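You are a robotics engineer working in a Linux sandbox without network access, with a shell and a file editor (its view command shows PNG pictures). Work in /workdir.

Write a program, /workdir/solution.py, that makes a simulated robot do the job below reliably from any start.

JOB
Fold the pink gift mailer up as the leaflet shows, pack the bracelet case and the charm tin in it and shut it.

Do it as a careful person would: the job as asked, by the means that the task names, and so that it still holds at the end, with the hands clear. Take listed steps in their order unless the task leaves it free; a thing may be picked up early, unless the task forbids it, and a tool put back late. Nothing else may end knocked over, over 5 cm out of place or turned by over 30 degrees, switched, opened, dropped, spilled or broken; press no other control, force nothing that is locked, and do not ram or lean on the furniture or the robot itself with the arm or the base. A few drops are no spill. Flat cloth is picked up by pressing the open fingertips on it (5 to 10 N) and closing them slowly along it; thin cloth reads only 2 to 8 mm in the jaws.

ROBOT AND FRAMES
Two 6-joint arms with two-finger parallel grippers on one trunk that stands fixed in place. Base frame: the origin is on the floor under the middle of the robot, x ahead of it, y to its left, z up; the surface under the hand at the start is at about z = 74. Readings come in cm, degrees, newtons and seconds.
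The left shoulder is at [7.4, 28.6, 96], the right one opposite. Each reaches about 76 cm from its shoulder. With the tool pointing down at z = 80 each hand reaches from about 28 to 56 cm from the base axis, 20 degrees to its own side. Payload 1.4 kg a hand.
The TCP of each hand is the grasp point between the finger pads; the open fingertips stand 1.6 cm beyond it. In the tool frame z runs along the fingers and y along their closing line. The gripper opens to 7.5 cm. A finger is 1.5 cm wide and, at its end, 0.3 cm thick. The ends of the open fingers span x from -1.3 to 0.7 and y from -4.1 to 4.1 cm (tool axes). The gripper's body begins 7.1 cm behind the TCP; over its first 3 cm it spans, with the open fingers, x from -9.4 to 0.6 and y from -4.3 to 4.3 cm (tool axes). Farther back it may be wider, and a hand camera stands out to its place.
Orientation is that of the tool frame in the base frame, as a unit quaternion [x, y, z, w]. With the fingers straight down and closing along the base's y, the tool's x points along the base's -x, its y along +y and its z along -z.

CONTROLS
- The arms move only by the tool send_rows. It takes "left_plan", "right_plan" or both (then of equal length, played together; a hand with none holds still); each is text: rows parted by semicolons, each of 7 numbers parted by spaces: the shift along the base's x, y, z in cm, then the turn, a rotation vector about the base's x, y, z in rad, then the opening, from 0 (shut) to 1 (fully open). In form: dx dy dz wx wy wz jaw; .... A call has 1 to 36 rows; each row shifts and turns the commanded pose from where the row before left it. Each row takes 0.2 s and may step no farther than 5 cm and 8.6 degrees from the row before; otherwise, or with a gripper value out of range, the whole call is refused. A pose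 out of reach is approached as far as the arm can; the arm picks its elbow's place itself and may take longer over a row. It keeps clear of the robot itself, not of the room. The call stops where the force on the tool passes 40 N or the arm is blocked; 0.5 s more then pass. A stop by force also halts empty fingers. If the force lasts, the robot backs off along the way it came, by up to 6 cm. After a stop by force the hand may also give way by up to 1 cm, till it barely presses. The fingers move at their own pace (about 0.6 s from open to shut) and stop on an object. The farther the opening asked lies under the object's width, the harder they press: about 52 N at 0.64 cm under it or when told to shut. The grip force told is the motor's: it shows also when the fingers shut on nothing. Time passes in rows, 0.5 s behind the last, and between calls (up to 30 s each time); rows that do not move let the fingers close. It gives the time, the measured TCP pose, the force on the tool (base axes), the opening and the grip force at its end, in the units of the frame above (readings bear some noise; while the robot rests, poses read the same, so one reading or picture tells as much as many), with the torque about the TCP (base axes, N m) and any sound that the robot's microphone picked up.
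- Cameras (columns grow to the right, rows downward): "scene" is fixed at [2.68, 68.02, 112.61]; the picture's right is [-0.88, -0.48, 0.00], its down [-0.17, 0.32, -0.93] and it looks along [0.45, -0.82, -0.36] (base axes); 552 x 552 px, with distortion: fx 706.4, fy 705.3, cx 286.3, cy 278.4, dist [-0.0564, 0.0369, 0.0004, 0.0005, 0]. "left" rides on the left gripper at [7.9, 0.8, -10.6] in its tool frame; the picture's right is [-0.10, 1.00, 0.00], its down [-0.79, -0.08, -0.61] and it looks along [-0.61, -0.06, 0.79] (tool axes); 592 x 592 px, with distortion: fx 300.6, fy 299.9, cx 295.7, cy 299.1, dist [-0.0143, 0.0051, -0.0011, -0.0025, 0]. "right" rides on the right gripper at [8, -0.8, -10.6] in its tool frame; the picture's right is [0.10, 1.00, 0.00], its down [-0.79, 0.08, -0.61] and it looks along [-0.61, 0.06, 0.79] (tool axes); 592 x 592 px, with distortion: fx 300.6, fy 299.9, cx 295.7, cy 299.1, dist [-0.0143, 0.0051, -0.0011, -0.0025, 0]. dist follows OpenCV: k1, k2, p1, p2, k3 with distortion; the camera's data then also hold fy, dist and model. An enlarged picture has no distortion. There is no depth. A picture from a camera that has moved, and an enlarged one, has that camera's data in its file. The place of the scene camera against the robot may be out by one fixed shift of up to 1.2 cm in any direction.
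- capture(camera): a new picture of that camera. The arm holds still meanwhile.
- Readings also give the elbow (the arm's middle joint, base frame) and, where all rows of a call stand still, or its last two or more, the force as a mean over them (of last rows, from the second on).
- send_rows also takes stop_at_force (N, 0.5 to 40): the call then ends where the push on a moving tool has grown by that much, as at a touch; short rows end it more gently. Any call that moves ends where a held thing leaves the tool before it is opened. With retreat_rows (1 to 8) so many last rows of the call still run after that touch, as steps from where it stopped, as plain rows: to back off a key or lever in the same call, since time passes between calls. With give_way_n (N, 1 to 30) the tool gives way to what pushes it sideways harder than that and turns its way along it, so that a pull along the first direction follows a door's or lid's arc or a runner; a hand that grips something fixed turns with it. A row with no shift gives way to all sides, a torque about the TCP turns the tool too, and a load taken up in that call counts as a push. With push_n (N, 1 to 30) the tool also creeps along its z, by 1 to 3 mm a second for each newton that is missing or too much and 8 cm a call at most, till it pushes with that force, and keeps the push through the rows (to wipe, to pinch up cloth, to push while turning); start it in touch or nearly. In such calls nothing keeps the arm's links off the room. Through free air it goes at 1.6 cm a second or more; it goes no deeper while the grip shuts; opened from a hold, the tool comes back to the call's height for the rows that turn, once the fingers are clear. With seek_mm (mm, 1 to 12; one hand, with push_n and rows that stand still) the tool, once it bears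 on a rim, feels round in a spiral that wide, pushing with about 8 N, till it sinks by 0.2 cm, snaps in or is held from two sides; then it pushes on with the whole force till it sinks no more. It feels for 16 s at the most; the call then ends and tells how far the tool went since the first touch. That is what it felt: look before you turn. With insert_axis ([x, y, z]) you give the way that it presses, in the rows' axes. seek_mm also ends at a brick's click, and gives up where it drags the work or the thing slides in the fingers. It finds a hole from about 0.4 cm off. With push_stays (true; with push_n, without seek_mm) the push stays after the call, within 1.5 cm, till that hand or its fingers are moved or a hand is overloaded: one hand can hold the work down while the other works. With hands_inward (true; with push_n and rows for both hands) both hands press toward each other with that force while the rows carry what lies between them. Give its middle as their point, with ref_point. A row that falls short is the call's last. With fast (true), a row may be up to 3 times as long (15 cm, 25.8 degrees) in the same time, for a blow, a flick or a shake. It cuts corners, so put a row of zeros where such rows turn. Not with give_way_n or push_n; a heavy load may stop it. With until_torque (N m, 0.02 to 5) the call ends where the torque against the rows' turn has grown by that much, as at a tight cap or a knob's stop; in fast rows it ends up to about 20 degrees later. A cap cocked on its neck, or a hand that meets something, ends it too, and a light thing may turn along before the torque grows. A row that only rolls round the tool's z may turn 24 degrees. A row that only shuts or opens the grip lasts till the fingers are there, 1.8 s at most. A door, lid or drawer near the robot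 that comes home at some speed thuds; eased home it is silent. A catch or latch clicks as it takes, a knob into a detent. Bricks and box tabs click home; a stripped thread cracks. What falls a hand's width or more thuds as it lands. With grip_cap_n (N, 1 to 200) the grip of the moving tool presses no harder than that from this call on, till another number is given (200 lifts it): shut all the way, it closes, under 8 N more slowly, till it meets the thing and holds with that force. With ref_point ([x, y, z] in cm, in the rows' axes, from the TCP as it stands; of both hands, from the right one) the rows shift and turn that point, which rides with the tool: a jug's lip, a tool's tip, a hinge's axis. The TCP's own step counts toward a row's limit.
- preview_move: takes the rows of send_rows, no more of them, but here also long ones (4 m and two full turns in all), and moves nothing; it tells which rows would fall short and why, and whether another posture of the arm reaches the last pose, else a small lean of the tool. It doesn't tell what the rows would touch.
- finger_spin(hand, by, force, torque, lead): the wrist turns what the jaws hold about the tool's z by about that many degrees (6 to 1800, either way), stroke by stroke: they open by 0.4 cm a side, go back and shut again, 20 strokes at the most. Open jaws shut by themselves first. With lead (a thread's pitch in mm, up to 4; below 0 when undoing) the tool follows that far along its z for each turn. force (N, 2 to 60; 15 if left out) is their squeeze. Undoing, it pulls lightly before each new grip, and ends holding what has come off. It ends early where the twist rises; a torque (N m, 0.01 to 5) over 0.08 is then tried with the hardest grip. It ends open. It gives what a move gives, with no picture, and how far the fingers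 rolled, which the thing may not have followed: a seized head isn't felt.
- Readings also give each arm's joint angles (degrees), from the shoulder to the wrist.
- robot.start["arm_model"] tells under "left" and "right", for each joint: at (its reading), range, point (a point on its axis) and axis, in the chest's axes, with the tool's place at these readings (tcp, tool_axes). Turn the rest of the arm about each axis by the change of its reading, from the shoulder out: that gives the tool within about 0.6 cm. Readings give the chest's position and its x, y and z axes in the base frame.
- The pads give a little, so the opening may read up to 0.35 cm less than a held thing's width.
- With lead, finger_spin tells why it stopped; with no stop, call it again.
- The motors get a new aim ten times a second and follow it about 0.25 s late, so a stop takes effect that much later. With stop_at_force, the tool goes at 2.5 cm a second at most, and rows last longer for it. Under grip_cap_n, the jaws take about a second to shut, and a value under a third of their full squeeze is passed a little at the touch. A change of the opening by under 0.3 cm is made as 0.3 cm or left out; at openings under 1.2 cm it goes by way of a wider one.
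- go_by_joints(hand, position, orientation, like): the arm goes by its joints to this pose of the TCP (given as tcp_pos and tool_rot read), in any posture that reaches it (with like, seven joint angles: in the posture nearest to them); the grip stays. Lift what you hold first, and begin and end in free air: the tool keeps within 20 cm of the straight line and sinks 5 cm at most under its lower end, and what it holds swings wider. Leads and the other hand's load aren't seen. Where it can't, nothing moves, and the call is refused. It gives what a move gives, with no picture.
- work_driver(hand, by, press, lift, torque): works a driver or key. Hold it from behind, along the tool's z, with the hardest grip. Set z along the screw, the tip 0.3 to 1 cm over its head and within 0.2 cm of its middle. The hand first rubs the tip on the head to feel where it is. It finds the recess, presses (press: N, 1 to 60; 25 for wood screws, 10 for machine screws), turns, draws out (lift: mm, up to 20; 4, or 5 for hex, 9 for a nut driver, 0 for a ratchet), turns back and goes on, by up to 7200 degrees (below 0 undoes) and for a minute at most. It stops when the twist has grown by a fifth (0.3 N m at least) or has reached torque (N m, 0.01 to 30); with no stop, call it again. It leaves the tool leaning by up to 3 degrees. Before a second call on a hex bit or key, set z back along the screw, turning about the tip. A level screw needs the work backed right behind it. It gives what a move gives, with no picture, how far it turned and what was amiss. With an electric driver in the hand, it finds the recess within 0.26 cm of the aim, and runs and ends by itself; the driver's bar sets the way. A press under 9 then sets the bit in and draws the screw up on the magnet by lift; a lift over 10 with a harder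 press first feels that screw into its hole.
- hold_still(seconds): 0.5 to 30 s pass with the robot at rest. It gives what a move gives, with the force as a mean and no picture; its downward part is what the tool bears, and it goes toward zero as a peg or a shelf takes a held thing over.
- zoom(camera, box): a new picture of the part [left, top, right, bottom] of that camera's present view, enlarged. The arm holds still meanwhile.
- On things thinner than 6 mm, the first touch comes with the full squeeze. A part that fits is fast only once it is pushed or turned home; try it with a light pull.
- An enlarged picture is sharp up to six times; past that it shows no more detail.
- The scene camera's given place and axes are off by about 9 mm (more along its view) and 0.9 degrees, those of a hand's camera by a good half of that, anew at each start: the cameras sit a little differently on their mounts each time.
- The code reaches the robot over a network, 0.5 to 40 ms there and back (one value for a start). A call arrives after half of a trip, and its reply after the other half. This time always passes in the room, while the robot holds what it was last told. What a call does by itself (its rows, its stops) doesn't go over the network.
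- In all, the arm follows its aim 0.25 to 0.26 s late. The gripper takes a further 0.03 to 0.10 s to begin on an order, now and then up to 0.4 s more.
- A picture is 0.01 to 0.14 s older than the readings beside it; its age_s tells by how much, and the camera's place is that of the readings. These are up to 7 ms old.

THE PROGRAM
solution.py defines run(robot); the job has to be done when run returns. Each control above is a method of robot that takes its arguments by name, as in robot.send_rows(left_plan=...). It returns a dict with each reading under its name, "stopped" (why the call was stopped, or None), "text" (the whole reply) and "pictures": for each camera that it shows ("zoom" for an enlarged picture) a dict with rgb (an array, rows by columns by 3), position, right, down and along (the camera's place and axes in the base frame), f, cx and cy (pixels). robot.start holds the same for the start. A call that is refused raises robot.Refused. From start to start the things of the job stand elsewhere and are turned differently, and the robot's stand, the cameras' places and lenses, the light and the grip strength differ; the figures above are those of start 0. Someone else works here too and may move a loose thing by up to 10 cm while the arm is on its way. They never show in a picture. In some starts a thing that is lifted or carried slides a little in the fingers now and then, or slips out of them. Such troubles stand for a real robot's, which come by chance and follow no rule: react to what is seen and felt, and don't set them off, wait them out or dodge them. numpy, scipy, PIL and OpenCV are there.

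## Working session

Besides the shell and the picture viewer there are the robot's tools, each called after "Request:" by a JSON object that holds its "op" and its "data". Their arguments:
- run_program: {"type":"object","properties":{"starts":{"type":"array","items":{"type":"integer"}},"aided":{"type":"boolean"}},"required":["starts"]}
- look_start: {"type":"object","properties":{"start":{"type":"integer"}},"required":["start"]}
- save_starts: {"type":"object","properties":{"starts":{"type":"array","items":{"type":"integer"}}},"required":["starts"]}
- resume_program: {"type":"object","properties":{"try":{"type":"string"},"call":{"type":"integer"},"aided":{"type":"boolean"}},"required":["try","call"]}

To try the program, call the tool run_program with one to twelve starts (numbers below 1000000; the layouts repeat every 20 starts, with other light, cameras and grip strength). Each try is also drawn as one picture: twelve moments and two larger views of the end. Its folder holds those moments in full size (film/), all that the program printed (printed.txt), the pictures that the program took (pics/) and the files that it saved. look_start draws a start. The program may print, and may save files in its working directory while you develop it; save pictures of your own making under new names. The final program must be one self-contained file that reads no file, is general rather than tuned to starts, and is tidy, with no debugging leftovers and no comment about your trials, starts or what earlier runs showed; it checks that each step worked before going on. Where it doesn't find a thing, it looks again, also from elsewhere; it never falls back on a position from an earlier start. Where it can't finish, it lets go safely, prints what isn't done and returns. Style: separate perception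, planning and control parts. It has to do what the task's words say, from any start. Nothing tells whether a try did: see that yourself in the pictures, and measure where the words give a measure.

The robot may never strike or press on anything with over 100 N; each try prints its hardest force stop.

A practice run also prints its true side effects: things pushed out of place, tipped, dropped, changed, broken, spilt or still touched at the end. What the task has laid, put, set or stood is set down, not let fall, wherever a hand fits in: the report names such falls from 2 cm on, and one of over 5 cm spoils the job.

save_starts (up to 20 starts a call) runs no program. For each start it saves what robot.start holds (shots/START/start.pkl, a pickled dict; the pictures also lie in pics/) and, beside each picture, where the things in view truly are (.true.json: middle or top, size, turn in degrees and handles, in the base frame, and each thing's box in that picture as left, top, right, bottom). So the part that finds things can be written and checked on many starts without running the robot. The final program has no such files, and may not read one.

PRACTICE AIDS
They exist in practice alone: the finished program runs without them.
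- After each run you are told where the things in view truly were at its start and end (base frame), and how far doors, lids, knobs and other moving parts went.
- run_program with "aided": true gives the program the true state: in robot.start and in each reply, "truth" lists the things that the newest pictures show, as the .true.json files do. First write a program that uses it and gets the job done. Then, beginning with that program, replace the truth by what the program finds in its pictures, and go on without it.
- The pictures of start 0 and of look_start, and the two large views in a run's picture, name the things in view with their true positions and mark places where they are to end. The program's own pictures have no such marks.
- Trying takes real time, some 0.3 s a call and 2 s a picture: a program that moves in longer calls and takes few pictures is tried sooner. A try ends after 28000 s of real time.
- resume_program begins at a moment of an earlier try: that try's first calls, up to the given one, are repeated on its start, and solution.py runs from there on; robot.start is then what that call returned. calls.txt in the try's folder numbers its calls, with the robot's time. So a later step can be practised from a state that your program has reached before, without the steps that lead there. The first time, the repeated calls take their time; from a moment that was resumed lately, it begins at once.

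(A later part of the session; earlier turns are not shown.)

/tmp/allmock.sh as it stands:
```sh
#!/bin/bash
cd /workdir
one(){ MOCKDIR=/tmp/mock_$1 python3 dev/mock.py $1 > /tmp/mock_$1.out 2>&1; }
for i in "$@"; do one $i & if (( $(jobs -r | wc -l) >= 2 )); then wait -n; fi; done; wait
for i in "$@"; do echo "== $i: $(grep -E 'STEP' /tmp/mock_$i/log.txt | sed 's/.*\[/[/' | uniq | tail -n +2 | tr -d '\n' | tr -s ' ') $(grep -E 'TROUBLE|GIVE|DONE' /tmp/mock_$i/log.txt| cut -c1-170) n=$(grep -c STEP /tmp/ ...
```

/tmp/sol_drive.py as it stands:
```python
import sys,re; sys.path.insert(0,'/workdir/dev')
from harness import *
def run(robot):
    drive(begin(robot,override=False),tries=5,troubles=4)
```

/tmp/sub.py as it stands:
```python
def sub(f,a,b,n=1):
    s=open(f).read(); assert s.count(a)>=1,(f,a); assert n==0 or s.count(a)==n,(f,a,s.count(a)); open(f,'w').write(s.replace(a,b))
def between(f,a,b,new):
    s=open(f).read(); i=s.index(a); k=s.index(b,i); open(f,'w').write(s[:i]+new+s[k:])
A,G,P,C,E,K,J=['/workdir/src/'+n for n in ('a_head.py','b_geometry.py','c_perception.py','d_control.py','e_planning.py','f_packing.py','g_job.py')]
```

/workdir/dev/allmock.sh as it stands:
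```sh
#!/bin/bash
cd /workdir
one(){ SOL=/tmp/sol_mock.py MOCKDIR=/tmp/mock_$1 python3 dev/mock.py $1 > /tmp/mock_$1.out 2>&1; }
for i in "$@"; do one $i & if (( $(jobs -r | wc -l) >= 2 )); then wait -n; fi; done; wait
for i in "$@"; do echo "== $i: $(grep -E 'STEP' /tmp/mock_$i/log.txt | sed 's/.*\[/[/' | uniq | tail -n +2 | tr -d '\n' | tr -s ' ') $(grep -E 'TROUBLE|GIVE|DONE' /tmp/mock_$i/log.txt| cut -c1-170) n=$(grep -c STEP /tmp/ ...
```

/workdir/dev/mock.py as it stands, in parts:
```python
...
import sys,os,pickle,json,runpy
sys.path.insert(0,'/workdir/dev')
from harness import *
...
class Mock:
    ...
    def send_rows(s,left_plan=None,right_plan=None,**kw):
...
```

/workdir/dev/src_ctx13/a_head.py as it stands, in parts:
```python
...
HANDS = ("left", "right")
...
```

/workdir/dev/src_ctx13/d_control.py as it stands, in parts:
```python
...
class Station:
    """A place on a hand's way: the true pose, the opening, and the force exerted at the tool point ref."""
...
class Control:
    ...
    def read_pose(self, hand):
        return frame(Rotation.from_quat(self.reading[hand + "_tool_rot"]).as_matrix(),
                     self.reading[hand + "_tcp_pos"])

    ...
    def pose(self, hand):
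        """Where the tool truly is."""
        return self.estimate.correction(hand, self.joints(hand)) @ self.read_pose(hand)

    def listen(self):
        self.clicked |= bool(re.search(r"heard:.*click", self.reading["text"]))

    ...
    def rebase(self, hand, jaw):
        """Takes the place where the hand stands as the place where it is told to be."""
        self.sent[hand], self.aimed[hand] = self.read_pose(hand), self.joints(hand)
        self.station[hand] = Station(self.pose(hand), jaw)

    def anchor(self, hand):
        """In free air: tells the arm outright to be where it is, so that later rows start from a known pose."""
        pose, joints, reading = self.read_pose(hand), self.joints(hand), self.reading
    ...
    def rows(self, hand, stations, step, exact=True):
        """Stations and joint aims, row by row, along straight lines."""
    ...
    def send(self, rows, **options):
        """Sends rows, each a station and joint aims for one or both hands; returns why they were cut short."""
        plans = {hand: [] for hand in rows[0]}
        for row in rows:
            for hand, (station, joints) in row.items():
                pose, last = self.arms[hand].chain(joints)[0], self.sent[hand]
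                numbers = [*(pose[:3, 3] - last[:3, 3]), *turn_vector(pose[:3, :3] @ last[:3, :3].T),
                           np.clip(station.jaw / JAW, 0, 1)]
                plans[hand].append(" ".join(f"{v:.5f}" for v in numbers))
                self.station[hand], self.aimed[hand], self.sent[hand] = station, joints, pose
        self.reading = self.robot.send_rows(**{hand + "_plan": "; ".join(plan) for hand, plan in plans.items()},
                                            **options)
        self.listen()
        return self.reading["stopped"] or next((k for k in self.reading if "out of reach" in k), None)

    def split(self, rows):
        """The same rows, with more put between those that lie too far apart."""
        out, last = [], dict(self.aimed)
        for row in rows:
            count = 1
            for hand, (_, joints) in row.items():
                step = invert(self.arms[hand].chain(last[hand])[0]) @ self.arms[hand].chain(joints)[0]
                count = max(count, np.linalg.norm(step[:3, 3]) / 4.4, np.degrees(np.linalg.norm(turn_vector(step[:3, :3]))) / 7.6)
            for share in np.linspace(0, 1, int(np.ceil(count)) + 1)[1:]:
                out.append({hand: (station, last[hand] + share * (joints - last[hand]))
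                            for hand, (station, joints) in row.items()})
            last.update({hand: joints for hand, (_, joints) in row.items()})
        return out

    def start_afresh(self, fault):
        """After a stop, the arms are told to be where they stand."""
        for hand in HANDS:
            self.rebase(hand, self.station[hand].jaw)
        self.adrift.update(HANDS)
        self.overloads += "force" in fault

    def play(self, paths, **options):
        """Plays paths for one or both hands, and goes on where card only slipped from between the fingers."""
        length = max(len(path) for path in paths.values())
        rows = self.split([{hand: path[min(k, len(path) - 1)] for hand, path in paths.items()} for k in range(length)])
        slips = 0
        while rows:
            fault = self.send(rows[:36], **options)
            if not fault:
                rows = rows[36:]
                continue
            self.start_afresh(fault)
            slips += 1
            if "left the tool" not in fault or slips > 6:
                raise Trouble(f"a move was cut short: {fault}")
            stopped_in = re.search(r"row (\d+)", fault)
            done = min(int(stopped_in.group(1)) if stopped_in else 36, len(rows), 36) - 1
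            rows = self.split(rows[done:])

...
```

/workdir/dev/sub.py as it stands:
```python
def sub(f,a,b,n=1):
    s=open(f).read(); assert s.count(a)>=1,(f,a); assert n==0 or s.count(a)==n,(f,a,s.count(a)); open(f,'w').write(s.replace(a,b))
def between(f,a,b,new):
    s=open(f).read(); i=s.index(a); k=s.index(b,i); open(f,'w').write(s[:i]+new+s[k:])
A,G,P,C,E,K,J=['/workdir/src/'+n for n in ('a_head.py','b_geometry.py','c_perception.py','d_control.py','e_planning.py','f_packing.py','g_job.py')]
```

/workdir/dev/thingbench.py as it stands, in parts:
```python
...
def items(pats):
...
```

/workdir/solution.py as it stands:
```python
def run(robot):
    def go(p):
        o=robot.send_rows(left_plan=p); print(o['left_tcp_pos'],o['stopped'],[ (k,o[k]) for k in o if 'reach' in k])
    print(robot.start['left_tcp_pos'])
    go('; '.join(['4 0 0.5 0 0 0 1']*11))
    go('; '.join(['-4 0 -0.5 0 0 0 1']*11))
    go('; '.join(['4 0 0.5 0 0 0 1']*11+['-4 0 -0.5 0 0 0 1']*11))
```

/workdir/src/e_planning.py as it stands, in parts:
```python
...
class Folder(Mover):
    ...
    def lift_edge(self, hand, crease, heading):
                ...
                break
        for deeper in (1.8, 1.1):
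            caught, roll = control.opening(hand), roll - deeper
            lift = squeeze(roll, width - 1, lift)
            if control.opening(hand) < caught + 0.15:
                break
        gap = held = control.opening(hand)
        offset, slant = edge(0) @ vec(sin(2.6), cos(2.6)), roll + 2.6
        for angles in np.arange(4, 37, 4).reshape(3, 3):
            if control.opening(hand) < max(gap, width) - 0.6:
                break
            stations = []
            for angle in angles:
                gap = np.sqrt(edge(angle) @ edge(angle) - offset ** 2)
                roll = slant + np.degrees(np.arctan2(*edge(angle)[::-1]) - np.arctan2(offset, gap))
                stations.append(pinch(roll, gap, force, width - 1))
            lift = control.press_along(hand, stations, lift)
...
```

```bash
cd /workdir; cat > /tmp/ed3.py <<'E'
import sys; sys.path.insert(0,'/workdir/dev')
from sub import *
between(C,"        self.reading = self.robot.send_rows(","    def split(",'''        try:
            self.reading = self.robot.send_rows(**{hand + "_plan": "; ".join(plan) for hand, plan in plans.items()}, **options)
        except self.robot.Refused as refusal:
            return f"refused ({refusal})"
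        self.listen()
        for hand in plans:
            if any(key.startswith(f"{hand} hand out of reach") for key in self.reading):
                if np.linalg.norm((self.read_pose(hand) - self.sent[hand])[:3, 3]) > 2.5:
                    return f"the {hand} hand cannot follow"
                self.rebase(hand, self.station[hand].jaw)
        return self.reading["stopped"]

''')
sub(C,"                rows = rows[36:]\n","                rows = self.split(rows[36:])\n")
sub(C,'''        self.station[hand] = Station(self.pose(hand), jaw)

''','''        self.station[hand] = Station(self.pose(hand), jaw)
        self.adrift.add(hand)

''')
sub(C,"        self.adrift.update(HANDS)\n","")
sub(E,"np.arange(4, 37, 4).reshape(3, 3)","((4, 8, 12), (16, 20, 24), (27, 30, 33))")
E
python3 /tmp/ed3.py; sed -n 30,48p src/d_control.py; grep -n "def anchor" -A12 src/d_control.py
```

```text
class Control:
    """Moves the hands to true poses, by way of the estimate of the arms' errors."""

    def __init__(self, robot):
        self.robot = robot
        self.reading = robot.start
        chest = np.array(robot.start["chest position"], float)
        self.arms = {h: Arm(robot.start["arm_model"][h], chest) for h in HANDS}
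        self.estimate = Estimate(self.arms)
        self.sent, self.aimed, self.station = {}, {}, {}
        self.clicked = False
        self.overloads = 0
        self.adrift = set()
        self.room = None
        for hand in HANDS:
            self.rebase(hand, min(JAW, round(self.opening(hand), 1)))

86:    def anchor(self, hand):
87-        """In free air: tells the arm outright to be where it is, so that later rows start from a known pose."""
88-        pose, joints, reading = self.read_pose(hand), self.joints(hand), self.reading
89-        with suppress(self.robot.Refused):
90-            self.reading = self.robot.go_by_joints(hand=hand, position=reading[hand + "_tcp_pos"],
91-                                                   orientation=reading[hand + "_tool_rot"], like=reading[hand + "_joint angles"])
92-            self.sent[hand], self.aimed[hand] = pose, joints
93-            self.station[hand] = Station(self.pose(hand), self.station[hand].jaw)
94-            self.adrift.discard(hand)
95-
96-    def joints_for(self, hand, station, seed):
97-        """The joint aims that bring the tool to a station with its force, and the miss."""
98-        arm = self.arms[hand]
```

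```bash
cd /workdir; python3 - <<'E'
import sys; sys.path.insert(0,'/workdir/dev')
from sub import *
sub(C,'''            self.sent[hand], self.aimed[hand] = pose, joints
            self.station[hand] = Station(self.pose(hand), self.station[hand].jaw)
''','''            self.listen()
            self.sent[hand], self.aimed[hand] = pose, joints
            self.station[hand] = Station(self.pose(hand), self.station[hand].jaw)
''')
E
NL=4 dev/allmock.sh 1 3 12 13 19 2>&1 | tail -12; cp /tmp/sol_drive.py solution.py; cp /tmp/sol_drive.py dev/sol_drive.py
```

```text
== 1: [43.4 15.3 29. ][41. 12. 0.][41. 6. 0.] DONE #672 t=945 n=17
CLOSE call 1 ['left', 'right'] hands 50.5 body -0.9 table 26.8 stand 9.0 survey:249 > pictures_of_table:228 > park:128
== 3: [31.2 3.2 10. ][29. 6. 0.][40. 6. 0.][37. 6. 0.][31. 6. 0.][37. 6. 0.][31. 6. 0.][39. 6. 0.] DONE #772 t=1090 n=18
== 12: [ 45.3 4.5 -20. ][39. 9. 0.] DONE #635 t=895 n=18
== 13: [36.3 -1.9 10. ][28. 6. 0.][40. 6. 0.][36. 6. 0.][30. 6. 0.][37. 6. 0.][30. 6. 0.][39. 6. 0.] DONE #790 t=1130 n=18
CLOSE call 40 ['right'] hands 20.7 body 21.1 table 6.7 stand -0.1 set_out:75 > bring_side:41 > bring_mailer:38 > slide_mailer:141
CLOSE call 257 ['right'] hands 3.4 body 12.1 table 4.3 stand 6.1 fold_ear:110 > sweep_ear:384
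== 19: [47.6 19.2 14. ][41. 12. 0.][41. 6. 0.] DONE #667 t=938 n=17
```

Request:
{"op": "run_program", "data": {"starts": [121,122,123,124,127,128,132,133], "aided": true}}

```text
start 121: the program ran to its end; ended at 1608 s after 895 calls; force stops 0; side effects: none; picture: runs/075_start121/film.png
truly, at the start (base frame, cm): pink gift mailer middle [43.4, 15.3, 74.1], turned -151.0 degrees; bracelet case middle [40.1, -24.5, 74.9], turned -21.0 degrees; pink gift mailer inside top [43.5, 15.1, 74.3], turned -151.0 degrees; charm tin middle [55.4, 52.8, 74.8], turned -21.0 degrees; pink gift mailer inner wall middle [35.2, 30.0, 74.1], turned to -0.0 degrees (shut 90.0, open 0.0); pink gift mailer right lid wing middle [44.5, -8.0, 74.1], turned to 0.0 degrees (shut 90.0, open 0.0); pink gift mailer wall top middle [36.7, 27.2, 74.1], turned to -0.0 degrees (shut 90.0, open 0.0); pink gift mailer front wall middle [38.3, 24.5, 74.1], turned to -0.0 degrees (shut 90.0, open 0.0); pink gift mailer right front ear middle [28.4, 18.6, 74.1], turned to -0.0 degrees (shut 90.0, open 0.0)
truly, at the end (base frame, cm): pink gift mailer middle [37.9, 5.4, 74.1], turned -180.0 degrees; pink gift mailer inside top [37.9, 5.2, 74.3], turned -180.0 degrees; pink gift mailer wall top middle [37.9, 12.7, 79.9], turned to 84.1 degrees (shut 90.0, open 0.0); pink gift mailer front wall middle [37.9, 13.1, 77.0], turned to 89.5 degrees (shut 90.0, open 0.0); pink gift mailer inner wall middle [37.9, 12.4, 77.1], turned to 95.1 degrees (shut 90.0, open 0.0); pink gift mailer lid flap middle [37.9, 11.9, 77.6], turned to 88.0 degrees (shut 90.0, open 0.0); pink gift mailer right side middle [29.2, 5.4, 77.0], turned to 89.3 degrees (shut 90.0, open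 0.0); pink gift mailer right lid wing middle [29.8, 5.0, 77.7], turned to 93.5 degrees (shut 90.0, open 0.0); pink gift mailer lid middle [37.9, 4.7, 79.9], turned to 91.7 degrees (shut 90.0, open 0.0); pink gift mailer left lid wing middle [45.9, 5.0, 77.7], turned to 93.8 degrees (shut 90.0, open 0.0); pink gift mailer left side middle [46.6, 5.4, 77.0], turned to 89.3 degrees (shut 90.0, open 0.0); pink gift mailer right back ear middle [32.1, -2.0, 77.0], turned to 89.5 degrees (shut 90.0, open 0.0); pink gift mailer back wall middle [37.9, -2.4, 77.0], turned to 87.8 degrees (shut 90.0, open 0.0); pink gift mailer left back ear middle [43.6, -1.9, 77.0], turned to 89.9 degrees (shut 90.0, open 0.0)
truly, parts that move: pink gift mailer inner wall turns from 90 (shut) to 0 (open) degrees: -0 at the start, -0.3 to 123.2 on the way, 95.1 at the end; pink gift mailer right lid wing turns from 90 (shut) to 0 (open) degrees: 0 at the start, -1.6 to 157.8 on the way, 93.5 at the end; pink gift mailer wall top turns from 90 (shut) to 0 (open) degrees: -0 at the start, -0 to 90.6 on the way, 84.1 at the end; pink gift mailer front wall turns from 90 (shut) to 0 (open) degrees: -0 at the start, -0.2 to 90.8 on the way, 89.5 at the end; pink gift mailer right front ear turns from 90 (shut) to 0 (open) degrees: -0 at the start, -6.2 to 164.4 on the way, 89.6 at the end; pink gift mailer left front ear turns from 90 (shut) to 0 (open) degrees: -0 at the start, -2.4 to 161.1 on the way, 89.6 at the end; pink gift mailer right side turns from 90 (shut) to 0 (open) degrees: -0 at the start, -0.4 to 137.5 on the way, 89.3 at the end; pink gift mailer left side turns from 90 (shut) to 0 (open) degrees: -0 at the start, -0 to 135.6 on the way, 89.3 at the end

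start 122: the program ran to its end; ended at 1600 s after 937 calls; force stops 1, the hardest at 40 N; side effects: none; picture: runs/075_start122/film.png
truly, at the start (base frame, cm): pink gift mailer middle [33.1, -1.0, 74.1], turned -155.0 degrees; bracelet case middle [47.1, -41.9, 74.9], turned -172.0 degrees; pink gift mailer inside top [33.2, -1.2, 74.3], turned -155.0 degrees; charm tin middle [32.8, 29.1, 74.8], turned -162.0 degrees; pink gift mailer front wall middle [28.7, 8.5, 74.1], turned to 0.0 degrees (shut 90.0, open 0.0); pink gift mailer wall top middle [27.3, 11.4, 74.2], turned to -0.0 degrees (shut 90.0, open 0.0); pink gift mailer back wall middle [37.6, -10.6, 74.1], turned to 0.0 degrees (shut 90.0, open 0.0); pink gift mailer inner wall middle [26.0, 14.2, 74.2], turned to -0.0 degrees (shut 90.0, open 0.0); pink gift mailer lid middle [41.9, -19.6, 74.2], turned to 0.0 degrees (shut 90.0, open 0.0); pink gift mailer left front ear middle [39.2, 13.1, 74.2], turned to -0.0 degrees (shut 90.0, open 0.0); pink gift mailer right back ear middle [27.1, -15.2, 74.1], turned to 0.0 degrees (shut 90.0, open 0.0); pink gift mailer right lid wing middle [32.6, -24.3, 74.2], turned to 0.0 degrees (shut 90.0, open 0.0); pink gift mailer left side middle [43.6, 3.9, 74.1], turned to -0.0 degrees (shut 90.0, open 0.0); pink gift mailer left lid wing middle [51.4, -15.5, 74.2], turned to -0.0 degrees (shut 90.0, open 0.0); pink gift mailer right front ear middle [18.4, 3.3, 74.1], turned to -0.0 degrees (shut 90.0, open 0.0); pink gift mailer left back ear middle [47.9, -5.4, 74.1], turned to 0.0 degrees (shut 90.0, open 0.0)
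truly, at the end (base frame, cm): pink gift mailer middle [40.3, 6.6, 74.1], turned -177.0 degrees; pink gift mailer inside top [40.3, 6.4, 74.3], turned -177.0 degrees; pink gift mailer wall top middle [39.9, 13.9, 79.9], turned to 82.6 degrees (shut 90.0, open 0.0); pink gift mailer front wall middle [39.9, 14.3, 77.0], turned to 89.5 degrees (shut 90.0, open 0.0); pink gift mailer inner wall middle [40.0, 13.6, 77.1], turned to 96.6 degrees (shut 90.0, open 0.0); pink gift mailer lid flap middle [40.0, 13.1, 77.5], turned to 87.8 degrees (shut 90.0, open 0.0); pink gift mailer right side middle [31.6, 6.2, 77.0], turned to 89.3 degrees (shut 90.0, open 0.0); pink gift mailer right lid wing middle [32.3, 5.9, 77.7], turned to 94.8 degrees (shut 90.0, open 0.0); pink gift mailer lid middle [40.3, 5.9, 79.9], turned to 91.9 degrees (shut 90.0, open 0.0); folding leaflet middle [65.1, 29.0, 87.3], turned 90.0 degrees; pink gift mailer left lid wing middle [48.3, 6.6, 77.7], turned to 94.3 degrees (shut 90.0, open 0.0); pink gift mailer left side middle [48.9, 7.0, 77.0], turned to 89.3 degrees (shut 90.0, open 0.0); pink gift mailer right back ear middle [34.9, -1.0, 77.0], turned to 89.5 degrees (shut 90.0, open 0.0); mailer leaflet middle [65.1, -19.0, 87.3], turned -87.0 degrees; pink gift mailer back wall middle [40.6, -1.2, 77.0], turned to 87.8 degrees (shut 90.0, open 0.0); pink gift mailer left back ear middle [46.3, -0.5, 77.0], turned to 89.5 degrees (shut 90.0, open 0.0)
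truly, parts that move: pink gift mailer front wall turns from 90 (shut) to 0 (open) degrees: 0 at the start, -0.2 to 90.5 on the way, 89.5 at the end; pink gift mailer wall top turns from 90 (shut) to 0 (open) degrees: -0 at the start, -0 to 88.8 on the way, 82.6 at the end; pink gift mailer back wall turns from 90 (shut) to 0 (open) degrees: 0 at the start, -1.3 to 90.5 on the way, 87.8 at the end; pink gift mailer inner wall turns from 90 (shut) to 0 (open) degrees: -0 at the start, -0.8 to 121.6 on the way, 96.6 at the end; pink gift mailer lid turns from 90 (shut) to 0 (open) degrees: 0 at the start, -0.7 to 91.9 on the way, 91.9 at the end; pink gift mailer left front ear turns from 90 (shut) to 0 (open) degrees: -0 at the start, -7.4 to 156 on the way, 89.6 at the end; pink gift mailer right back ear turns from 90 (shut) to 0 (open) degrees: 0 at the start, -3.2 to 168.3 on the way, 89.5 at the end; pink gift mailer right lid wing turns from 90 (shut) to 0 (open) degrees: 0 at the start, 0 to 159.5 on the way, 94.8 at the end
Backing off: a move was cut short: stopped in row 3 (left hand): the force on the tool passed its limit at 40 N (the readings are from after the stop); the commanded pose is now the measured one.

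start 123: the program ran to its end; ended at 1654 s after 955 calls; force stops 0; side effects: none; picture: runs/075_start123/film.png
truly, at the start (base frame, cm): pink gift mailer middle [31.2, 3.2, 74.1], turned -170.0 degrees; bracelet case middle [27.3, -44.3, 74.9], turned -169.0 degrees; pink gift mailer inside top [31.2, 3.0, 74.3], turned -170.0 degrees; charm tin middle [39.5, 42.3, 74.8], turned -172.0 degrees; pink gift mailer inner wall middle [28.2, 19.8, 74.1], turned to -0.0 degrees (shut 90.0, open 0.0); pink gift mailer wall top middle [28.8, 16.7, 74.1], turned to -0.0 degrees (shut 90.0, open 0.0); pink gift mailer left front ear middle [40.7, 15.3, 74.1], turned to -0.0 degrees (shut 90.0, open 0.0); pink gift mailer front wall middle [29.3, 13.5, 74.1], turned to -0.0 degrees (shut 90.0, open 0.0); pink gift mailer left side middle [42.5, 5.2, 74.1], turned to -0.0 degrees (shut 90.0, open 0.0); pink gift mailer right front ear middle [18.0, 11.2, 74.1], turned to -0.0 degrees (shut 90.0, open 0.0); pink gift mailer lid middle [34.8, -17.0, 74.1], turned to 0.0 degrees (shut 90.0, open 0.0); pink gift mailer back wall middle [33.0, -7.2, 74.1], turned to -0.0 degrees (shut 90.0, open 0.0); pink gift mailer right lid wing middle [24.6, -19.2, 74.1], turned to 0.0 degrees (shut 90.0, open 0.0); pink gift mailer right back ear middle [21.7, -9.0, 74.1], turned to 0.0 degrees (shut 90.0, open 0.0); pink gift mailer lid flap middle [36.5, -26.4, 74.1], turned to 0.0 degrees (shut 90.0, open 0.0); pink gift mailer right side middle [19.8, 1.1, 74.1], turned to -0.0 degrees (shut 90.0, open 0.0)
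truly, at the end (base frame, cm): pink gift mailer middle [38.9, 6.8, 74.1], turned -179.0 degrees; pink gift mailer inside top [38.9, 6.7, 74.3], turned -179.0 degrees; pink gift mailer wall top middle [38.8, 14.2, 79.9], turned to 85.3 degrees (shut 90.0, open 0.0); pink gift mailer front wall middle [38.8, 14.5, 77.0], turned to 89.5 degrees (shut 90.0, open 0.0); pink gift mailer inner wall middle [38.8, 13.8, 77.1], turned to 94.0 degrees (shut 90.0, open 0.0); pink gift mailer lid flap middle [38.8, 13.3, 77.5], turned to 87.6 degrees (shut 90.0, open 0.0); pink gift mailer left front ear middle [44.6, 14.2, 77.0], turned to 89.6 degrees (shut 90.0, open 0.0); folding leaflet middle [60.1, 34.0, 87.3], turned 90.0 degrees; pink gift mailer right side middle [30.2, 6.7, 77.0], turned to 89.3 degrees (shut 90.0, open 0.0); pink gift mailer right lid wing middle [31.0, 6.3, 77.7], turned to 97.6 degrees (shut 90.0, open 0.0); pink gift mailer lid middle [38.9, 6.1, 79.8], turned to 92.2 degrees (shut 90.0, open 0.0); pink gift mailer left lid wing middle [46.9, 6.5, 77.7], turned to 96.0 degrees (shut 90.0, open 0.0); pink gift mailer left side middle [47.6, 6.9, 77.0], turned to 89.3 degrees (shut 90.0, open 0.0); pink gift mailer right back ear middle [33.3, -0.6, 77.0], turned to 89.6 degrees (shut 90.0, open 0.0); pink gift mailer back wall middle [39.0, -0.9, 77.0], turned to 87.8 degrees (shut 90.0, open 0.0); pink gift mailer left back ear middle [44.8, -0.5, 77.0], turned to 89.6 degrees (shut 90.0, open 0.0)
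truly, parts that move: pink gift mailer inner wall turns from 90 (shut) to 0 (open) degrees: -0 at the start, -0.1 to 121.6 on the way, 94 at the end; pink gift mailer wall top turns from 90 (shut) to 0 (open) degrees: -0 at the start, -0 to 90.6 on the way, 85.3 at the end; pink gift mailer left front ear turns from 90 (shut) to 0 (open) degrees: -0 at the start, -5.4 to 147.6 on the way, 89.6 at the end; pink gift mailer front wall turns from 90 (shut) to 0 (open) degrees: -0 at the start, -0.2 to 90.6 on the way, 89.5 at the end; pink gift mailer left side turns from 90 (shut) to 0 (open) degrees: -0 at the start, -0 to 137.3 on the way, 89.3 at the end; pink gift mailer right front ear turns from 90 (shut) to 0 (open) degrees: -0 at the start, -3.1 to 166.2 on the way, 89.6 at the end; pink gift mailer lid turns from 90 (shut) to 0 (open) degrees: 0 at the start, -0.8 to 92.2 on the way, 92.2 at the end; pink gift mailer back wall turns from 90 (shut) to 0 (open) degrees: -0 at the start, -1.8 to 90.5 on the way, 87.8 at the end

start 124: the program ran to its end; ended at 1513 s after 868 calls; force stops 0; side effects: none; picture: runs/075_start124/film.png
truly, at the start (base frame, cm): pink gift mailer middle [45.8, 0.4, 74.1], turned 177.0 degrees; bracelet case middle [65.1, -44.0, 74.9], turned 55.0 degrees; pink gift mailer inside top [45.8, 0.2, 74.3], turned 177.0 degrees; charm tin middle [39.6, 29.4, 74.8], turned -91.0 degrees; pink gift mailer right front ear middle [34.8, 11.2, 74.2], turned to 0.0 degrees (shut 90.0, open 0.0); pink gift mailer right side middle [34.3, 1.0, 74.1], turned to 0.0 degrees (shut 90.0, open 0.0); pink gift mailer front wall middle [46.3, 10.9, 74.1], turned to -0.0 degrees (shut 90.0, open 0.0); pink gift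 mailer wall top middle [46.5, 14.1, 74.2], turned to -0.0 degrees (shut 90.0, open 0.0); pink gift mailer inner wall middle [46.6, 17.2, 74.2], turned to -0.0 degrees (shut 90.0, open 0.0); pink gift mailer right back ear middle [33.8, -9.3, 74.1], turned to 0.0 degrees (shut 90.0, open 0.0); pink gift mailer lid flap middle [44.3, -29.6, 74.1], turned to -0.0 degrees (shut 90.0, open 0.0); pink gift mailer right lid wing middle [34.4, -19.9, 74.1], turned to 0.0 degrees (shut 90.0, open 0.0); pink gift mailer back wall middle [45.3, -10.1, 74.1], turned to -0.0 degrees (shut 90.0, open 0.0); pink gift mailer lid middle [44.8, -20.1, 74.1], turned to 0.0 degrees (shut 90.0, open 0.0); pink gift mailer left front ear middle [57.8, 10.1, 74.2], turned to 0.0 degrees (shut 90.0, open 0.0); pink gift mailer left side middle [57.3, -0.2, 74.1], turned to 0.0 degrees (shut 90.0, open 0.0)
truly, at the end (base frame, cm): pink gift mailer middle [39.9, 6.9, 74.1], turned -179.0 degrees; pink gift mailer inside top [39.9, 6.7, 74.3], turned -179.0 degrees; pink gift mailer wall top middle [39.8, 14.2, 79.9], turned to 83.9 degrees (shut 90.0, open 0.0); pink gift mailer front wall middle [39.8, 14.6, 77.0], turned to 89.5 degrees (shut 90.0, open 0.0); pink gift mailer inner wall middle [39.8, 13.9, 77.1], turned to 95.3 degrees (shut 90.0, open 0.0); pink gift mailer lid flap middle [39.8, 13.4, 77.4], turned to 87.6 degrees (shut 90.0, open 0.0); pink gift mailer left front ear middle [45.5, 14.3, 77.0], turned to 89.6 degrees (shut 90.0, open 0.0); pink gift mailer right side middle [31.2, 6.8, 77.0], turned to 89.3 degrees (shut 90.0, open 0.0); pink gift mailer right lid wing middle [31.8, 6.4, 77.7], turned to 93.9 degrees (shut 90.0, open 0.0); pink gift mailer lid middle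 [39.9, 6.2, 79.8], turned to 92.2 degrees (shut 90.0, open 0.0); pink gift mailer left lid wing middle [47.9, 6.6, 77.7], turned to 94.2 degrees (shut 90.0, open 0.0); pink gift mailer left side middle [48.6, 7.0, 77.0], turned to 89.3 degrees (shut 90.0, open 0.0); pink gift mailer right back ear middle [34.2, -0.5, 77.0], turned to 90.2 degrees (shut 90.0, open 0.0); pink gift mailer back wall middle [40.0, -0.9, 77.0], turned to 87.8 degrees (shut 90.0, open 0.0); folding leaflet middle [70.1, 34.0, 87.3], turned 90.0 degrees; pink gift mailer left back ear middle [45.7, -0.3, 77.0], turned to 90.2 degrees (shut 90.0, open 0.0)
truly, parts that move: pink gift mailer right front ear turns from 90 (shut) to 0 (open) degrees: 0 at the start, -11.3 to 165.6 on the way, 89.6 at the end; pink gift mailer right side turns from 90 (shut) to 0 (open) degrees: 0 at the start, 0 to 140.1 on the way, 89.3 at the end; pink gift mailer front wall turns from 90 (shut) to 0 (open) degrees: -0 at the start, -0.2 to 90.8 on the way, 89.5 at the end; pink gift mailer wall top turns from 90 (shut) to 0 (open) degrees: -0 at the start, -0 to 90.7 on the way, 83.9 at the end; pink gift mailer inner wall turns from 90 (shut) to 0 (open) degrees: -0 at the start, -0.2 to 121.7 on the way, 95.3 at the end; pink gift mailer right back ear turns from 90 (shut) to 0 (open) degrees: 0 at the start, -11.3 to 167.2 on the way, 90.2 at the end; pink gift mailer lid flap turns from 90 (shut) to 0 (open) degrees: -0 at the start, -0 to 115.8 on the way, 87.6 at the end; pink gift mailer right lid wing turns from 90 (shut) to 0 (open) degrees: 0 at the start, 0 to 160.6 on the way, 93.9 at the end

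start 127: the program ran to its end; ended at 1532 s after 883 calls; force stops 0; side effects: none; picture: runs/075_start127/film.png
truly, at the start (base frame, cm): pink gift mailer middle [35.2, -0.4, 74.1], turned 179.0 degrees; bracelet case middle [34.2, -41.2, 74.9], turned -102.0 degrees; pink gift mailer inside top [35.2, -0.6, 74.3], turned 179.0 degrees; charm tin middle [48.4, 16.8, 74.8], turned 94.0 degrees; pink gift mailer lid middle [34.8, -20.9, 74.1], turned to 0.0 degrees (shut 90.0, open 0.0); pink gift mailer left lid wing middle [45.2, -21.5, 74.1], turned to 0.0 degrees (shut 90.0, open 0.0); pink gift mailer back wall middle [35.0, -10.9, 74.1], turned to -0.0 degrees (shut 90.0, open 0.0); pink gift mailer lid flap middle [34.6, -30.5, 74.1], turned to 0.0 degrees (shut 90.0, open 0.0); pink gift mailer left back ear middle [46.5, -10.9, 74.1], turned to 0.0 degrees (shut 90.0, open 0.0); pink gift mailer right lid wing middle [24.4, -21.1, 74.1], turned to 0.0 degrees (shut 90.0, open 0.0); pink gift mailer right back ear middle [23.5, -10.4, 74.1], turned to 0.0 degrees (shut 90.0, open 0.0); pink gift mailer left side middle [46.7, -0.7, 74.1], turned to -0.0 degrees (shut 90.0, open 0.0); pink gift mailer right side middle [23.7, -0.2, 74.1], turned to -0.0 degrees (shut 90.0, open 0.0); mailer leaflet middle [67.3, -10.3, 87.3], turned -90.0 degrees; pink gift mailer inner wall middle [35.6, 16.4, 74.1], turned to -0.0 degrees (shut 90.0, open 0.0); pink gift mailer wall top middle [35.5, 13.3, 74.1], turned to -0.0 degrees (shut 90.0, open 0.0)
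truly, at the end (base frame, cm): pink gift mailer middle [40.1, 7.5, 74.1], turned -178.0 degrees; pink gift mailer inside top [40.1, 7.3, 74.3], turned -178.0 degrees; charm tin middle [36.4, 7.6, 75.1], turned 87.0 degrees; pink gift mailer wall top middle [39.8, 14.9, 79.9], turned to 83.9 degrees (shut 90.0, open 0.0); pink gift mailer front wall middle [39.8, 15.2, 77.0], turned to 89.5 degrees (shut 90.0, open 0.0); pink gift mailer inner wall middle [39.9, 14.5, 77.1], turned to 95.4 degrees (shut 90.0, open 0.0); pink gift mailer lid flap middle [39.9, 14.0, 77.4], turned to 87.5 degrees (shut 90.0, open 0.0); pink gift mailer left front ear middle [45.6, 15.0, 77.0], turned to 89.6 degrees (shut 90.0, open 0.0); pink gift mailer right side middle [31.4, 7.2, 77.0], turned to 89.3 degrees (shut 90.0, open 0.0); pink gift mailer right lid wing middle [32.1, 6.9, 77.7], turned to 96.2 degrees (shut 90.0, open 0.0); pink gift mailer lid middle [40.1, 6.8, 79.8], turned to 92.3 degrees (shut 90.0, open 0.0); folding leaflet middle [65.1, 34.0, 87.3], turned 90.0 degrees; pink gift mailer left lid wing middle [48.1, 7.4, 77.7], turned to 95.9 degrees (shut 90.0, open 0.0); pink gift mailer left side middle [48.8, 7.8, 77.0], turned to 89.3 degrees (shut 90.0, open 0.0); pink gift mailer right back ear middle [34.6, 0.0, 77.0], turned to 90.0 degrees (shut 90.0, open 0.0); pink gift mailer back wall middle [40.4, -0.2, 77.0], turned to 87.9 degrees (shut 90.0, open 0.0)
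truly, parts that move: pink gift mailer lid turns from 90 (shut) to 0 (open) degrees: 0 at the start, -0.6 to 92.3 on the way, 92.3 at the end; pink gift mailer left lid wing turns from 90 (shut) to 0 (open) degrees: 0 at the start, 0 to 161.6 on the way, 95.9 at the end; pink gift mailer back wall turns from 90 (shut) to 0 (open) degrees: -0 at the start, -1.2 to 90.5 on the way, 87.9 at the end; pink gift mailer lid flap turns from 90 (shut) to 0 (open) degrees: 0 at the start, 0 to 115.9 on the way, 87.5 at the end; pink gift mailer left back ear turns from 90 (shut) to 0 (open) degrees: 0 at the start, -7.2 to 171.2 on the way, 90 at the end; pink gift mailer right lid wing turns from 90 (shut) to 0 (open) degrees: 0 at the start, 0 to 161.8 on the way, 96.2 at the end; pink gift mailer right back ear turns from 90 (shut) to 0 (open) degrees: 0 at the start, -18 to 163 on the way, 90 at the end; pink gift mailer left side turns from 90 (shut) to 0 (open) degrees: -0 at the start, -0 to 138.3 on the way, 89.3 at the end

start 128: the program ran to its end; ended at 1400 s after 782 calls; force stops 0; side effects: none; picture: runs/075_start128/film.png
truly, at the start (base frame, cm): pink gift mailer middle [40.2, -0.7, 74.1], turned 165.0 degrees; bracelet case middle [47.4, -38.5, 74.9], turned -92.0 degrees; pink gift mailer inside top [40.2, -0.9, 74.3], turned 165.0 degrees; charm tin middle [50.2, 30.3, 74.8], turned 99.0 degrees; pink gift mailer right front ear middle [31.7, 12.1, 74.1], turned to -0.0 degrees (shut 90.0, open 0.0); pink gift mailer right side middle [29.1, 2.2, 74.1], turned to -0.0 degrees (shut 90.0, open 0.0); pink gift mailer front wall middle [42.9, 9.4, 74.1], turned to -0.0 degrees (shut 90.0, open 0.0); pink gift mailer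 wall top middle [43.7, 12.5, 74.1], turned to -0.0 degrees (shut 90.0, open 0.0); pink gift mailer inner wall middle [44.5, 15.6, 74.1], turned to -0.0 degrees (shut 90.0, open 0.0); pink gift mailer back wall middle [37.5, -10.9, 74.1], turned to -0.0 degrees (shut 90.0, open 0.0); pink gift mailer right back ear middle [26.5, -7.7, 74.1], turned to 0.0 degrees (shut 90.0, open 0.0); pink gift mailer right lid wing middle [24.9, -18.3, 74.1], turned to 0.0 degrees (shut 90.0, open 0.0); pink gift mailer lid middle [35.0, -20.6, 74.1], turned to 0.0 degrees (shut 90.0, open 0.0); pink gift mailer lid flap middle [32.6, -29.8, 74.1], turned to 0.0 degrees (shut 90.0, open 0.0); pink gift mailer left lid wing middle [44.9, -23.5, 74.1], turned to 0.0 degrees (shut 90.0, open 0.0); pink gift mailer left back ear middle [48.7, -13.6, 74.1], turned to 0.0 degrees (shut 90.0, open 0.0)
truly, at the end (base frame, cm): pink gift mailer middle [39.6, 7.4, 74.1], turned -180.0 degrees; pink gift mailer inside top [39.6, 7.2, 74.3], turned -180.0 degrees; charm tin middle [35.8, 7.3, 75.1], turned 99.0 degrees; pink gift mailer wall top middle [39.6, 14.7, 79.9], turned to 85.2 degrees (shut 90.0, open 0.0); pink gift mailer right front ear middle [33.9, 14.7, 77.0], turned to 89.6 degrees (shut 90.0, open 0.0); pink gift mailer front wall middle [39.6, 15.1, 77.0], turned to 89.5 degrees (shut 90.0, open 0.0); pink gift mailer inner wall middle [39.6, 14.4, 77.1], turned to 94.0 degrees (shut 90.0, open 0.0); pink gift mailer lid flap middle [39.6, 13.9, 77.2], turned to 86.9 degrees (shut 90.0, open 0.0); pink gift mailer left front ear middle [45.3, 14.8, 77.0], turned to 89.6 degrees (shut 90.0, open 0.0); pink gift mailer right side middle [31.0, 7.3, 77.0], turned to 89.4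 degrees (shut 90.0, open 0.0); pink gift mailer right lid wing middle [31.7, 6.9, 77.6], turned to 97.9 degrees (shut 90.0, open 0.0); pink gift mailer lid middle [39.6, 6.7, 79.7], turned to 93.0 degrees (shut 90.0, open 0.0); pink gift mailer left lid wing middle [47.7, 7.0, 77.6], turned to 94.9 degrees (shut 90.0, open 0.0); pink gift mailer left side middle [48.3, 7.4, 77.0], turned to 89.4 degrees (shut 90.0, open 0.0); pink gift mailer right back ear middle [34.0, 0.0, 77.0], turned to 90.1 degrees (shut 90.0, open 0.0); pink gift mailer back wall middle [39.7, -0.4, 77.0], turned to 87.9 degrees (shut 90.0, open 0.0)
truly, parts that move: pink gift mailer right front ear turns from 90 (shut) to 0 (open) degrees: -0 at the start, -11.9 to 160.5 on the way, 89.6 at the end; pink gift mailer right side turns from 90 (shut) to 0 (open) degrees: -0 at the start, -0 to 140.5 on the way, 89.4 at the end; pink gift mailer front wall turns from 90 (shut) to 0 (open) degrees: -0 at the start, -0.2 to 90.5 on the way, 89.5 at the end; pink gift mailer wall top turns from 90 (shut) to 0 (open) degrees: -0 at the start, -0 to 90.3 on the way, 85.2 at the end; pink gift mailer inner wall turns from 90 (shut) to 0 (open) degrees: -0 at the start, -0.3 to 122.6 on the way, 94 at the end; pink gift mailer back wall turns from 90 (shut) to 0 (open) degrees: -0 at the start, -1.3 to 90.5 on the way, 87.9 at the end; pink gift mailer right back ear turns from 90 (shut) to 0 (open) degrees: 0 at the start, -11.9 to 166.5 on the way, 90.1 at the end; pink gift mailer right lid wing turns from 90 (shut) to 0 (open) degrees: 0 at the start, 0 to 164.4 on the way, 97.9 at the end

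start 132: the program ran to its end; ended at 1699 s after 915 calls; force stops 2, the hardest at 44 N; side effects: none; picture: runs/075_start132/film.png
truly, at the start (base frame, cm): pink gift mailer middle [45.3, 4.5, 74.1], turned 160.0 degrees; bracelet case middle [61.5, -47.0, 74.9], turned 59.0 degrees; pink gift mailer inside top [45.2, 4.3, 74.3], turned 160.0 degrees; charm tin middle [42.8, 44.7, 74.8], turned 98.0 degrees; pink gift mailer right front ear middle [37.9, 18.0, 74.1], turned to -0.0 degrees (shut 90.0, open 0.0); pink gift mailer right side middle [34.4, 8.4, 74.1], turned to -0.0 degrees (shut 90.0, open 0.0); pink gift mailer lid flap middle [35.2, -23.8, 74.1], turned to 0.0 degrees (shut 90.0, open 0.0); pink gift mailer right back ear middle [31.0, -1.3, 74.1], turned to 0.0 degrees (shut 90.0, open 0.0); pink gift mailer front wall middle [48.8, 14.4, 74.1], turned to -0.0 degrees (shut 90.0, open 0.0); pink gift mailer wall top middle [49.9, 17.4, 74.1], turned to -0.0 degrees (shut 90.0, open 0.0); pink gift mailer inner wall middle [50.9, 20.4, 74.1], turned to -0.0 degrees (shut 90.0, open 0.0); pink gift mailer back wall middle [41.8, -5.4, 74.1], turned to -0.0 degrees (shut 90.0, open 0.0); pink gift mailer lid middle [38.4, -14.8, 74.1], turned to -0.0 degrees (shut 90.0, open 0.0); pink gift mailer right lid wing middle [28.5, -11.7, 74.1], turned to 0.0 degrees (shut 90.0, open 0.0); pink gift mailer left lid wing middle [48.1, -18.6, 74.1], turned to 0.0 degrees (shut 90.0, open 0.0); pink gift mailer left front ear middle [59.6, 10.3, 74.1], turned to -0.0 degrees (shut 90.0, open 0.0)
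truly, at the end (base frame, cm): pink gift mailer middle [41.3, 7.3, 74.1], turned 179.0 degrees; pink gift mailer wall top middle [41.4, 14.6, 79.9], turned to 76.9 degrees (shut 90.0, open 0.0); pink gift mailer front wall middle [41.4, 14.9, 77.0], turned to 89.7 degrees (shut 90.0, open 0.0); pink gift mailer inner wall middle [41.4, 14.2, 77.2], turned to 102.2 degrees (shut 90.0, open 0.0); pink gift mailer lid flap middle [41.4, 13.8, 77.4], turned to 87.6 degrees (shut 90.0, open 0.0); pink gift mailer left front ear middle [47.1, 14.5, 77.0], turned to 89.6 degrees (shut 90.0, open 0.0); pink gift mailer right side middle [32.6, 7.4, 77.0], turned to 89.3 degrees (shut 90.0, open 0.0); pink gift mailer right lid wing middle [33.2, 7.0, 77.7], turned to 92.5 degrees (shut 90.0, open 0.0); pink gift mailer lid middle [41.3, 6.6, 79.8], turned to 92.2 degrees (shut 90.0, open 0.0); pink gift mailer left lid wing middle [49.3, 6.8, 77.7], turned to 95.8 degrees (shut 90.0, open 0.0); pink gift mailer left side middle [50.0, 7.1, 77.0], turned to 89.3 degrees (shut 90.0, open 0.0); pink gift mailer right back ear middle [35.4, 0.0, 77.0], turned to 89.6 degrees (shut 90.0, open 0.0); pink gift mailer back wall middle [41.2, -0.5, 77.0], turned to 87.8 degrees (shut 90.0, open 0.0); pink gift mailer left back ear middle [46.9, -0.2, 77.0], turned to 89.5 degrees (shut 90.0, open 0.0)
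truly, parts that move: pink gift mailer right front ear turns from 90 (shut) to 0 (open) degrees: -0 at the start, -5 to 162.4 on the way, 89.6 at the end; pink gift mailer right side turns from 90 (shut) to 0 (open) degrees: -0 at the start, -0.7 to 137.2 on the way, 89.3 at the end; pink gift mailer lid flap turns from 90 (shut) to 0 (open) degrees: 0 at the start, 0 to 117.6 on the way, 87.6 at the end; pink gift mailer right back ear turns from 90 (shut) to 0 (open) degrees: 0 at the start, -5 to 166.4 on the way, 89.6 at the end; pink gift mailer front wall turns from 90 (shut) to 0 (open) degrees: -0 at the start, -0.2 to 91.2 on the way, 89.7 at the end; pink gift mailer wall top turns from 90 (shut) to 0 (open) degrees: -0 at the start, -7.8 to 82.3 on the way, 76.9 at the end; pink gift mailer inner wall turns from 90 (shut) to 0 (open) degrees: -0 at the start, -0.6 to 135.5 on the way, 102.2 at the end; pink gift mailer back wall turns from 90 (shut) to 0 (open) degrees: -0 at the start, -1.4 to 90.4 on the way, 87.8 at the end
Backing off: a move was cut short: stopped in row 2 (right hand): the force on the tool passed its limit at 40 N (the readings are from after the stop); the commanded pose is now the measured one.
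Backing off: a move was cut short: stopped in row 5 (left hand): the force on the tool passed its limit at 44 N (the readings are from after the stop); the commanded pose is now the measured one.

start 133: the program ran to its end; ended at 1706 s after 1005 calls; force stops 0; side effects: none; picture: runs/075_start133/film.png
truly, at the start (base frame, cm): pink gift mailer middle [36.3, -1.9, 74.1], turned -170.0 degrees; bracelet case middle [45.0, -59.0, 74.9], turned -133.0 degrees; pink gift mailer inside top [36.3, -2.1, 74.3], turned -170.0 degrees; charm tin middle [22.8, 24.7, 74.8], turned 17.0 degrees; pink gift mailer right front ear middle [23.2, 6.1, 74.1], turned to -0.0 degrees (shut 90.0, open 0.0); pink gift mailer front wall middle [34.4, 8.5, 74.1], turned to -0.0 degrees (shut 90.0, open 0.0); pink gift mailer wall top middle [33.9, 11.6, 74.1], turned to -0.0 degrees (shut 90.0, open 0.0); pink gift mailer inner wall middle [33.3, 14.7, 74.1], turned to -0.0 degrees (shut 90.0, open 0.0); pink gift mailer right side middle [25.0, -3.9, 74.1], turned to -0.0 degrees (shut 90.0, open 0.0); pink gift mailer right lid wing middle [29.8, -24.3, 74.1], turned to 0.0 degrees (shut 90.0, open 0.0); pink gift mailer left front ear middle [45.8, 10.3, 74.1], turned to -0.0 degrees (shut 90.0, open 0.0); pink gift mailer right back ear middle [26.8, -14.0, 74.1], turned to 0.0 degrees (shut 90.0, open 0.0); pink gift mailer lid middle [40.0, -22.1, 74.1], turned to 0.0 degrees (shut 90.0, open 0.0); pink gift mailer left side middle [47.6, 0.2, 74.1], turned to -0.0 degrees (shut 90.0, open 0.0); pink gift mailer back wall middle [38.2, -12.3, 74.1], turned to -0.0 degrees (shut 90.0, open 0.0); pink gift mailer lid flap middle [41.7, -31.5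, 74.1], turned to 0.0 degrees (shut 90.0, open 0.0)
truly, at the end (base frame, cm): pink gift mailer middle [40.0, 6.4, 74.1], turned -179.0 degrees; pink gift mailer inside top [40.0, 6.3, 74.3], turned -179.0 degrees; pink gift mailer wall top middle [39.9, 13.8, 79.9], turned to 85.3 degrees (shut 90.0, open 0.0); pink gift mailer right front ear middle [34.1, 13.7, 77.0], turned to 89.6 degrees (shut 90.0, open 0.0); pink gift mailer front wall middle [39.9, 14.1, 77.0], turned to 89.5 degrees (shut 90.0, open 0.0); pink gift mailer inner wall middle [39.9, 13.4, 77.1], turned to 94.0 degrees (shut 90.0, open 0.0); pink gift mailer lid flap middle [39.9, 12.9, 77.5], turned to 87.6 degrees (shut 90.0, open 0.0); pink gift mailer left front ear middle [45.6, 13.9, 77.0], turned to 89.6 degrees (shut 90.0, open 0.0); pink gift mailer right side middle [31.3, 6.3, 77.0], turned to 89.3 degrees (shut 90.0, open 0.0); pink gift mailer right lid wing middle [32.0, 5.9, 77.7], turned to 95.6 degrees (shut 90.0, open 0.0); folding leaflet middle [60.1, 24.0, 87.3], turned 90.0 degrees; pink gift mailer lid middle [40.0, 5.7, 79.8], turned to 92.2 degrees (shut 90.0, open 0.0); mailer leaflet middle [64.9, -21.5, 87.3], turned -86.0 degrees; pink gift mailer left lid wing middle [48.0, 6.2, 77.7], turned to 94.6 degrees (shut 90.0, open 0.0); pink gift mailer left side middle [48.7, 6.6, 77.0], turned to 89.3 degrees (shut 90.0, open 0.0); pink gift mailer right back ear middle [34.4, -1.0, 77.0], turned to 89.5 degrees (shut 90.0, open 0.0)
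truly, parts that move: pink gift mailer right front ear turns from 90 (shut) to 0 (open) degrees: -0 at the start, -22.4 to 166.1 on the way, 89.6 at the end; pink gift mailer front wall turns from 90 (shut) to 0 (open) degrees: -0 at the start, -0.2 to 90.5 on the way, 89.5 at the end; pink gift mailer wall top turns from 90 (shut) to 0 (open) degrees: -0 at the start, -0.1 to 90 on the way, 85.3 at the end; pink gift mailer inner wall turns from 90 (shut) to 0 (open) degrees: -0 at the start, -0.8 to 116.5 on the way, 94 at the end; pink gift mailer right side turns from 90 (shut) to 0 (open) degrees: -0 at the start, -0 to 144.4 on the way, 89.3 at the end; pink gift mailer right lid wing turns from 90 (shut) to 0 (open) degrees: 0 at the start, 0 to 162.7 on the way, 95.6 at the end; pink gift mailer left front ear turns from 90 (shut) to 0 (open) degrees: -0 at the start, -9.5 to 158.2 on the way, 89.6 at the end; pink gift mailer right back ear turns from 90 (shut) to 0 (open) degrees: 0 at the start, -22.3 to 167 on the way, 89.5 at the end
```

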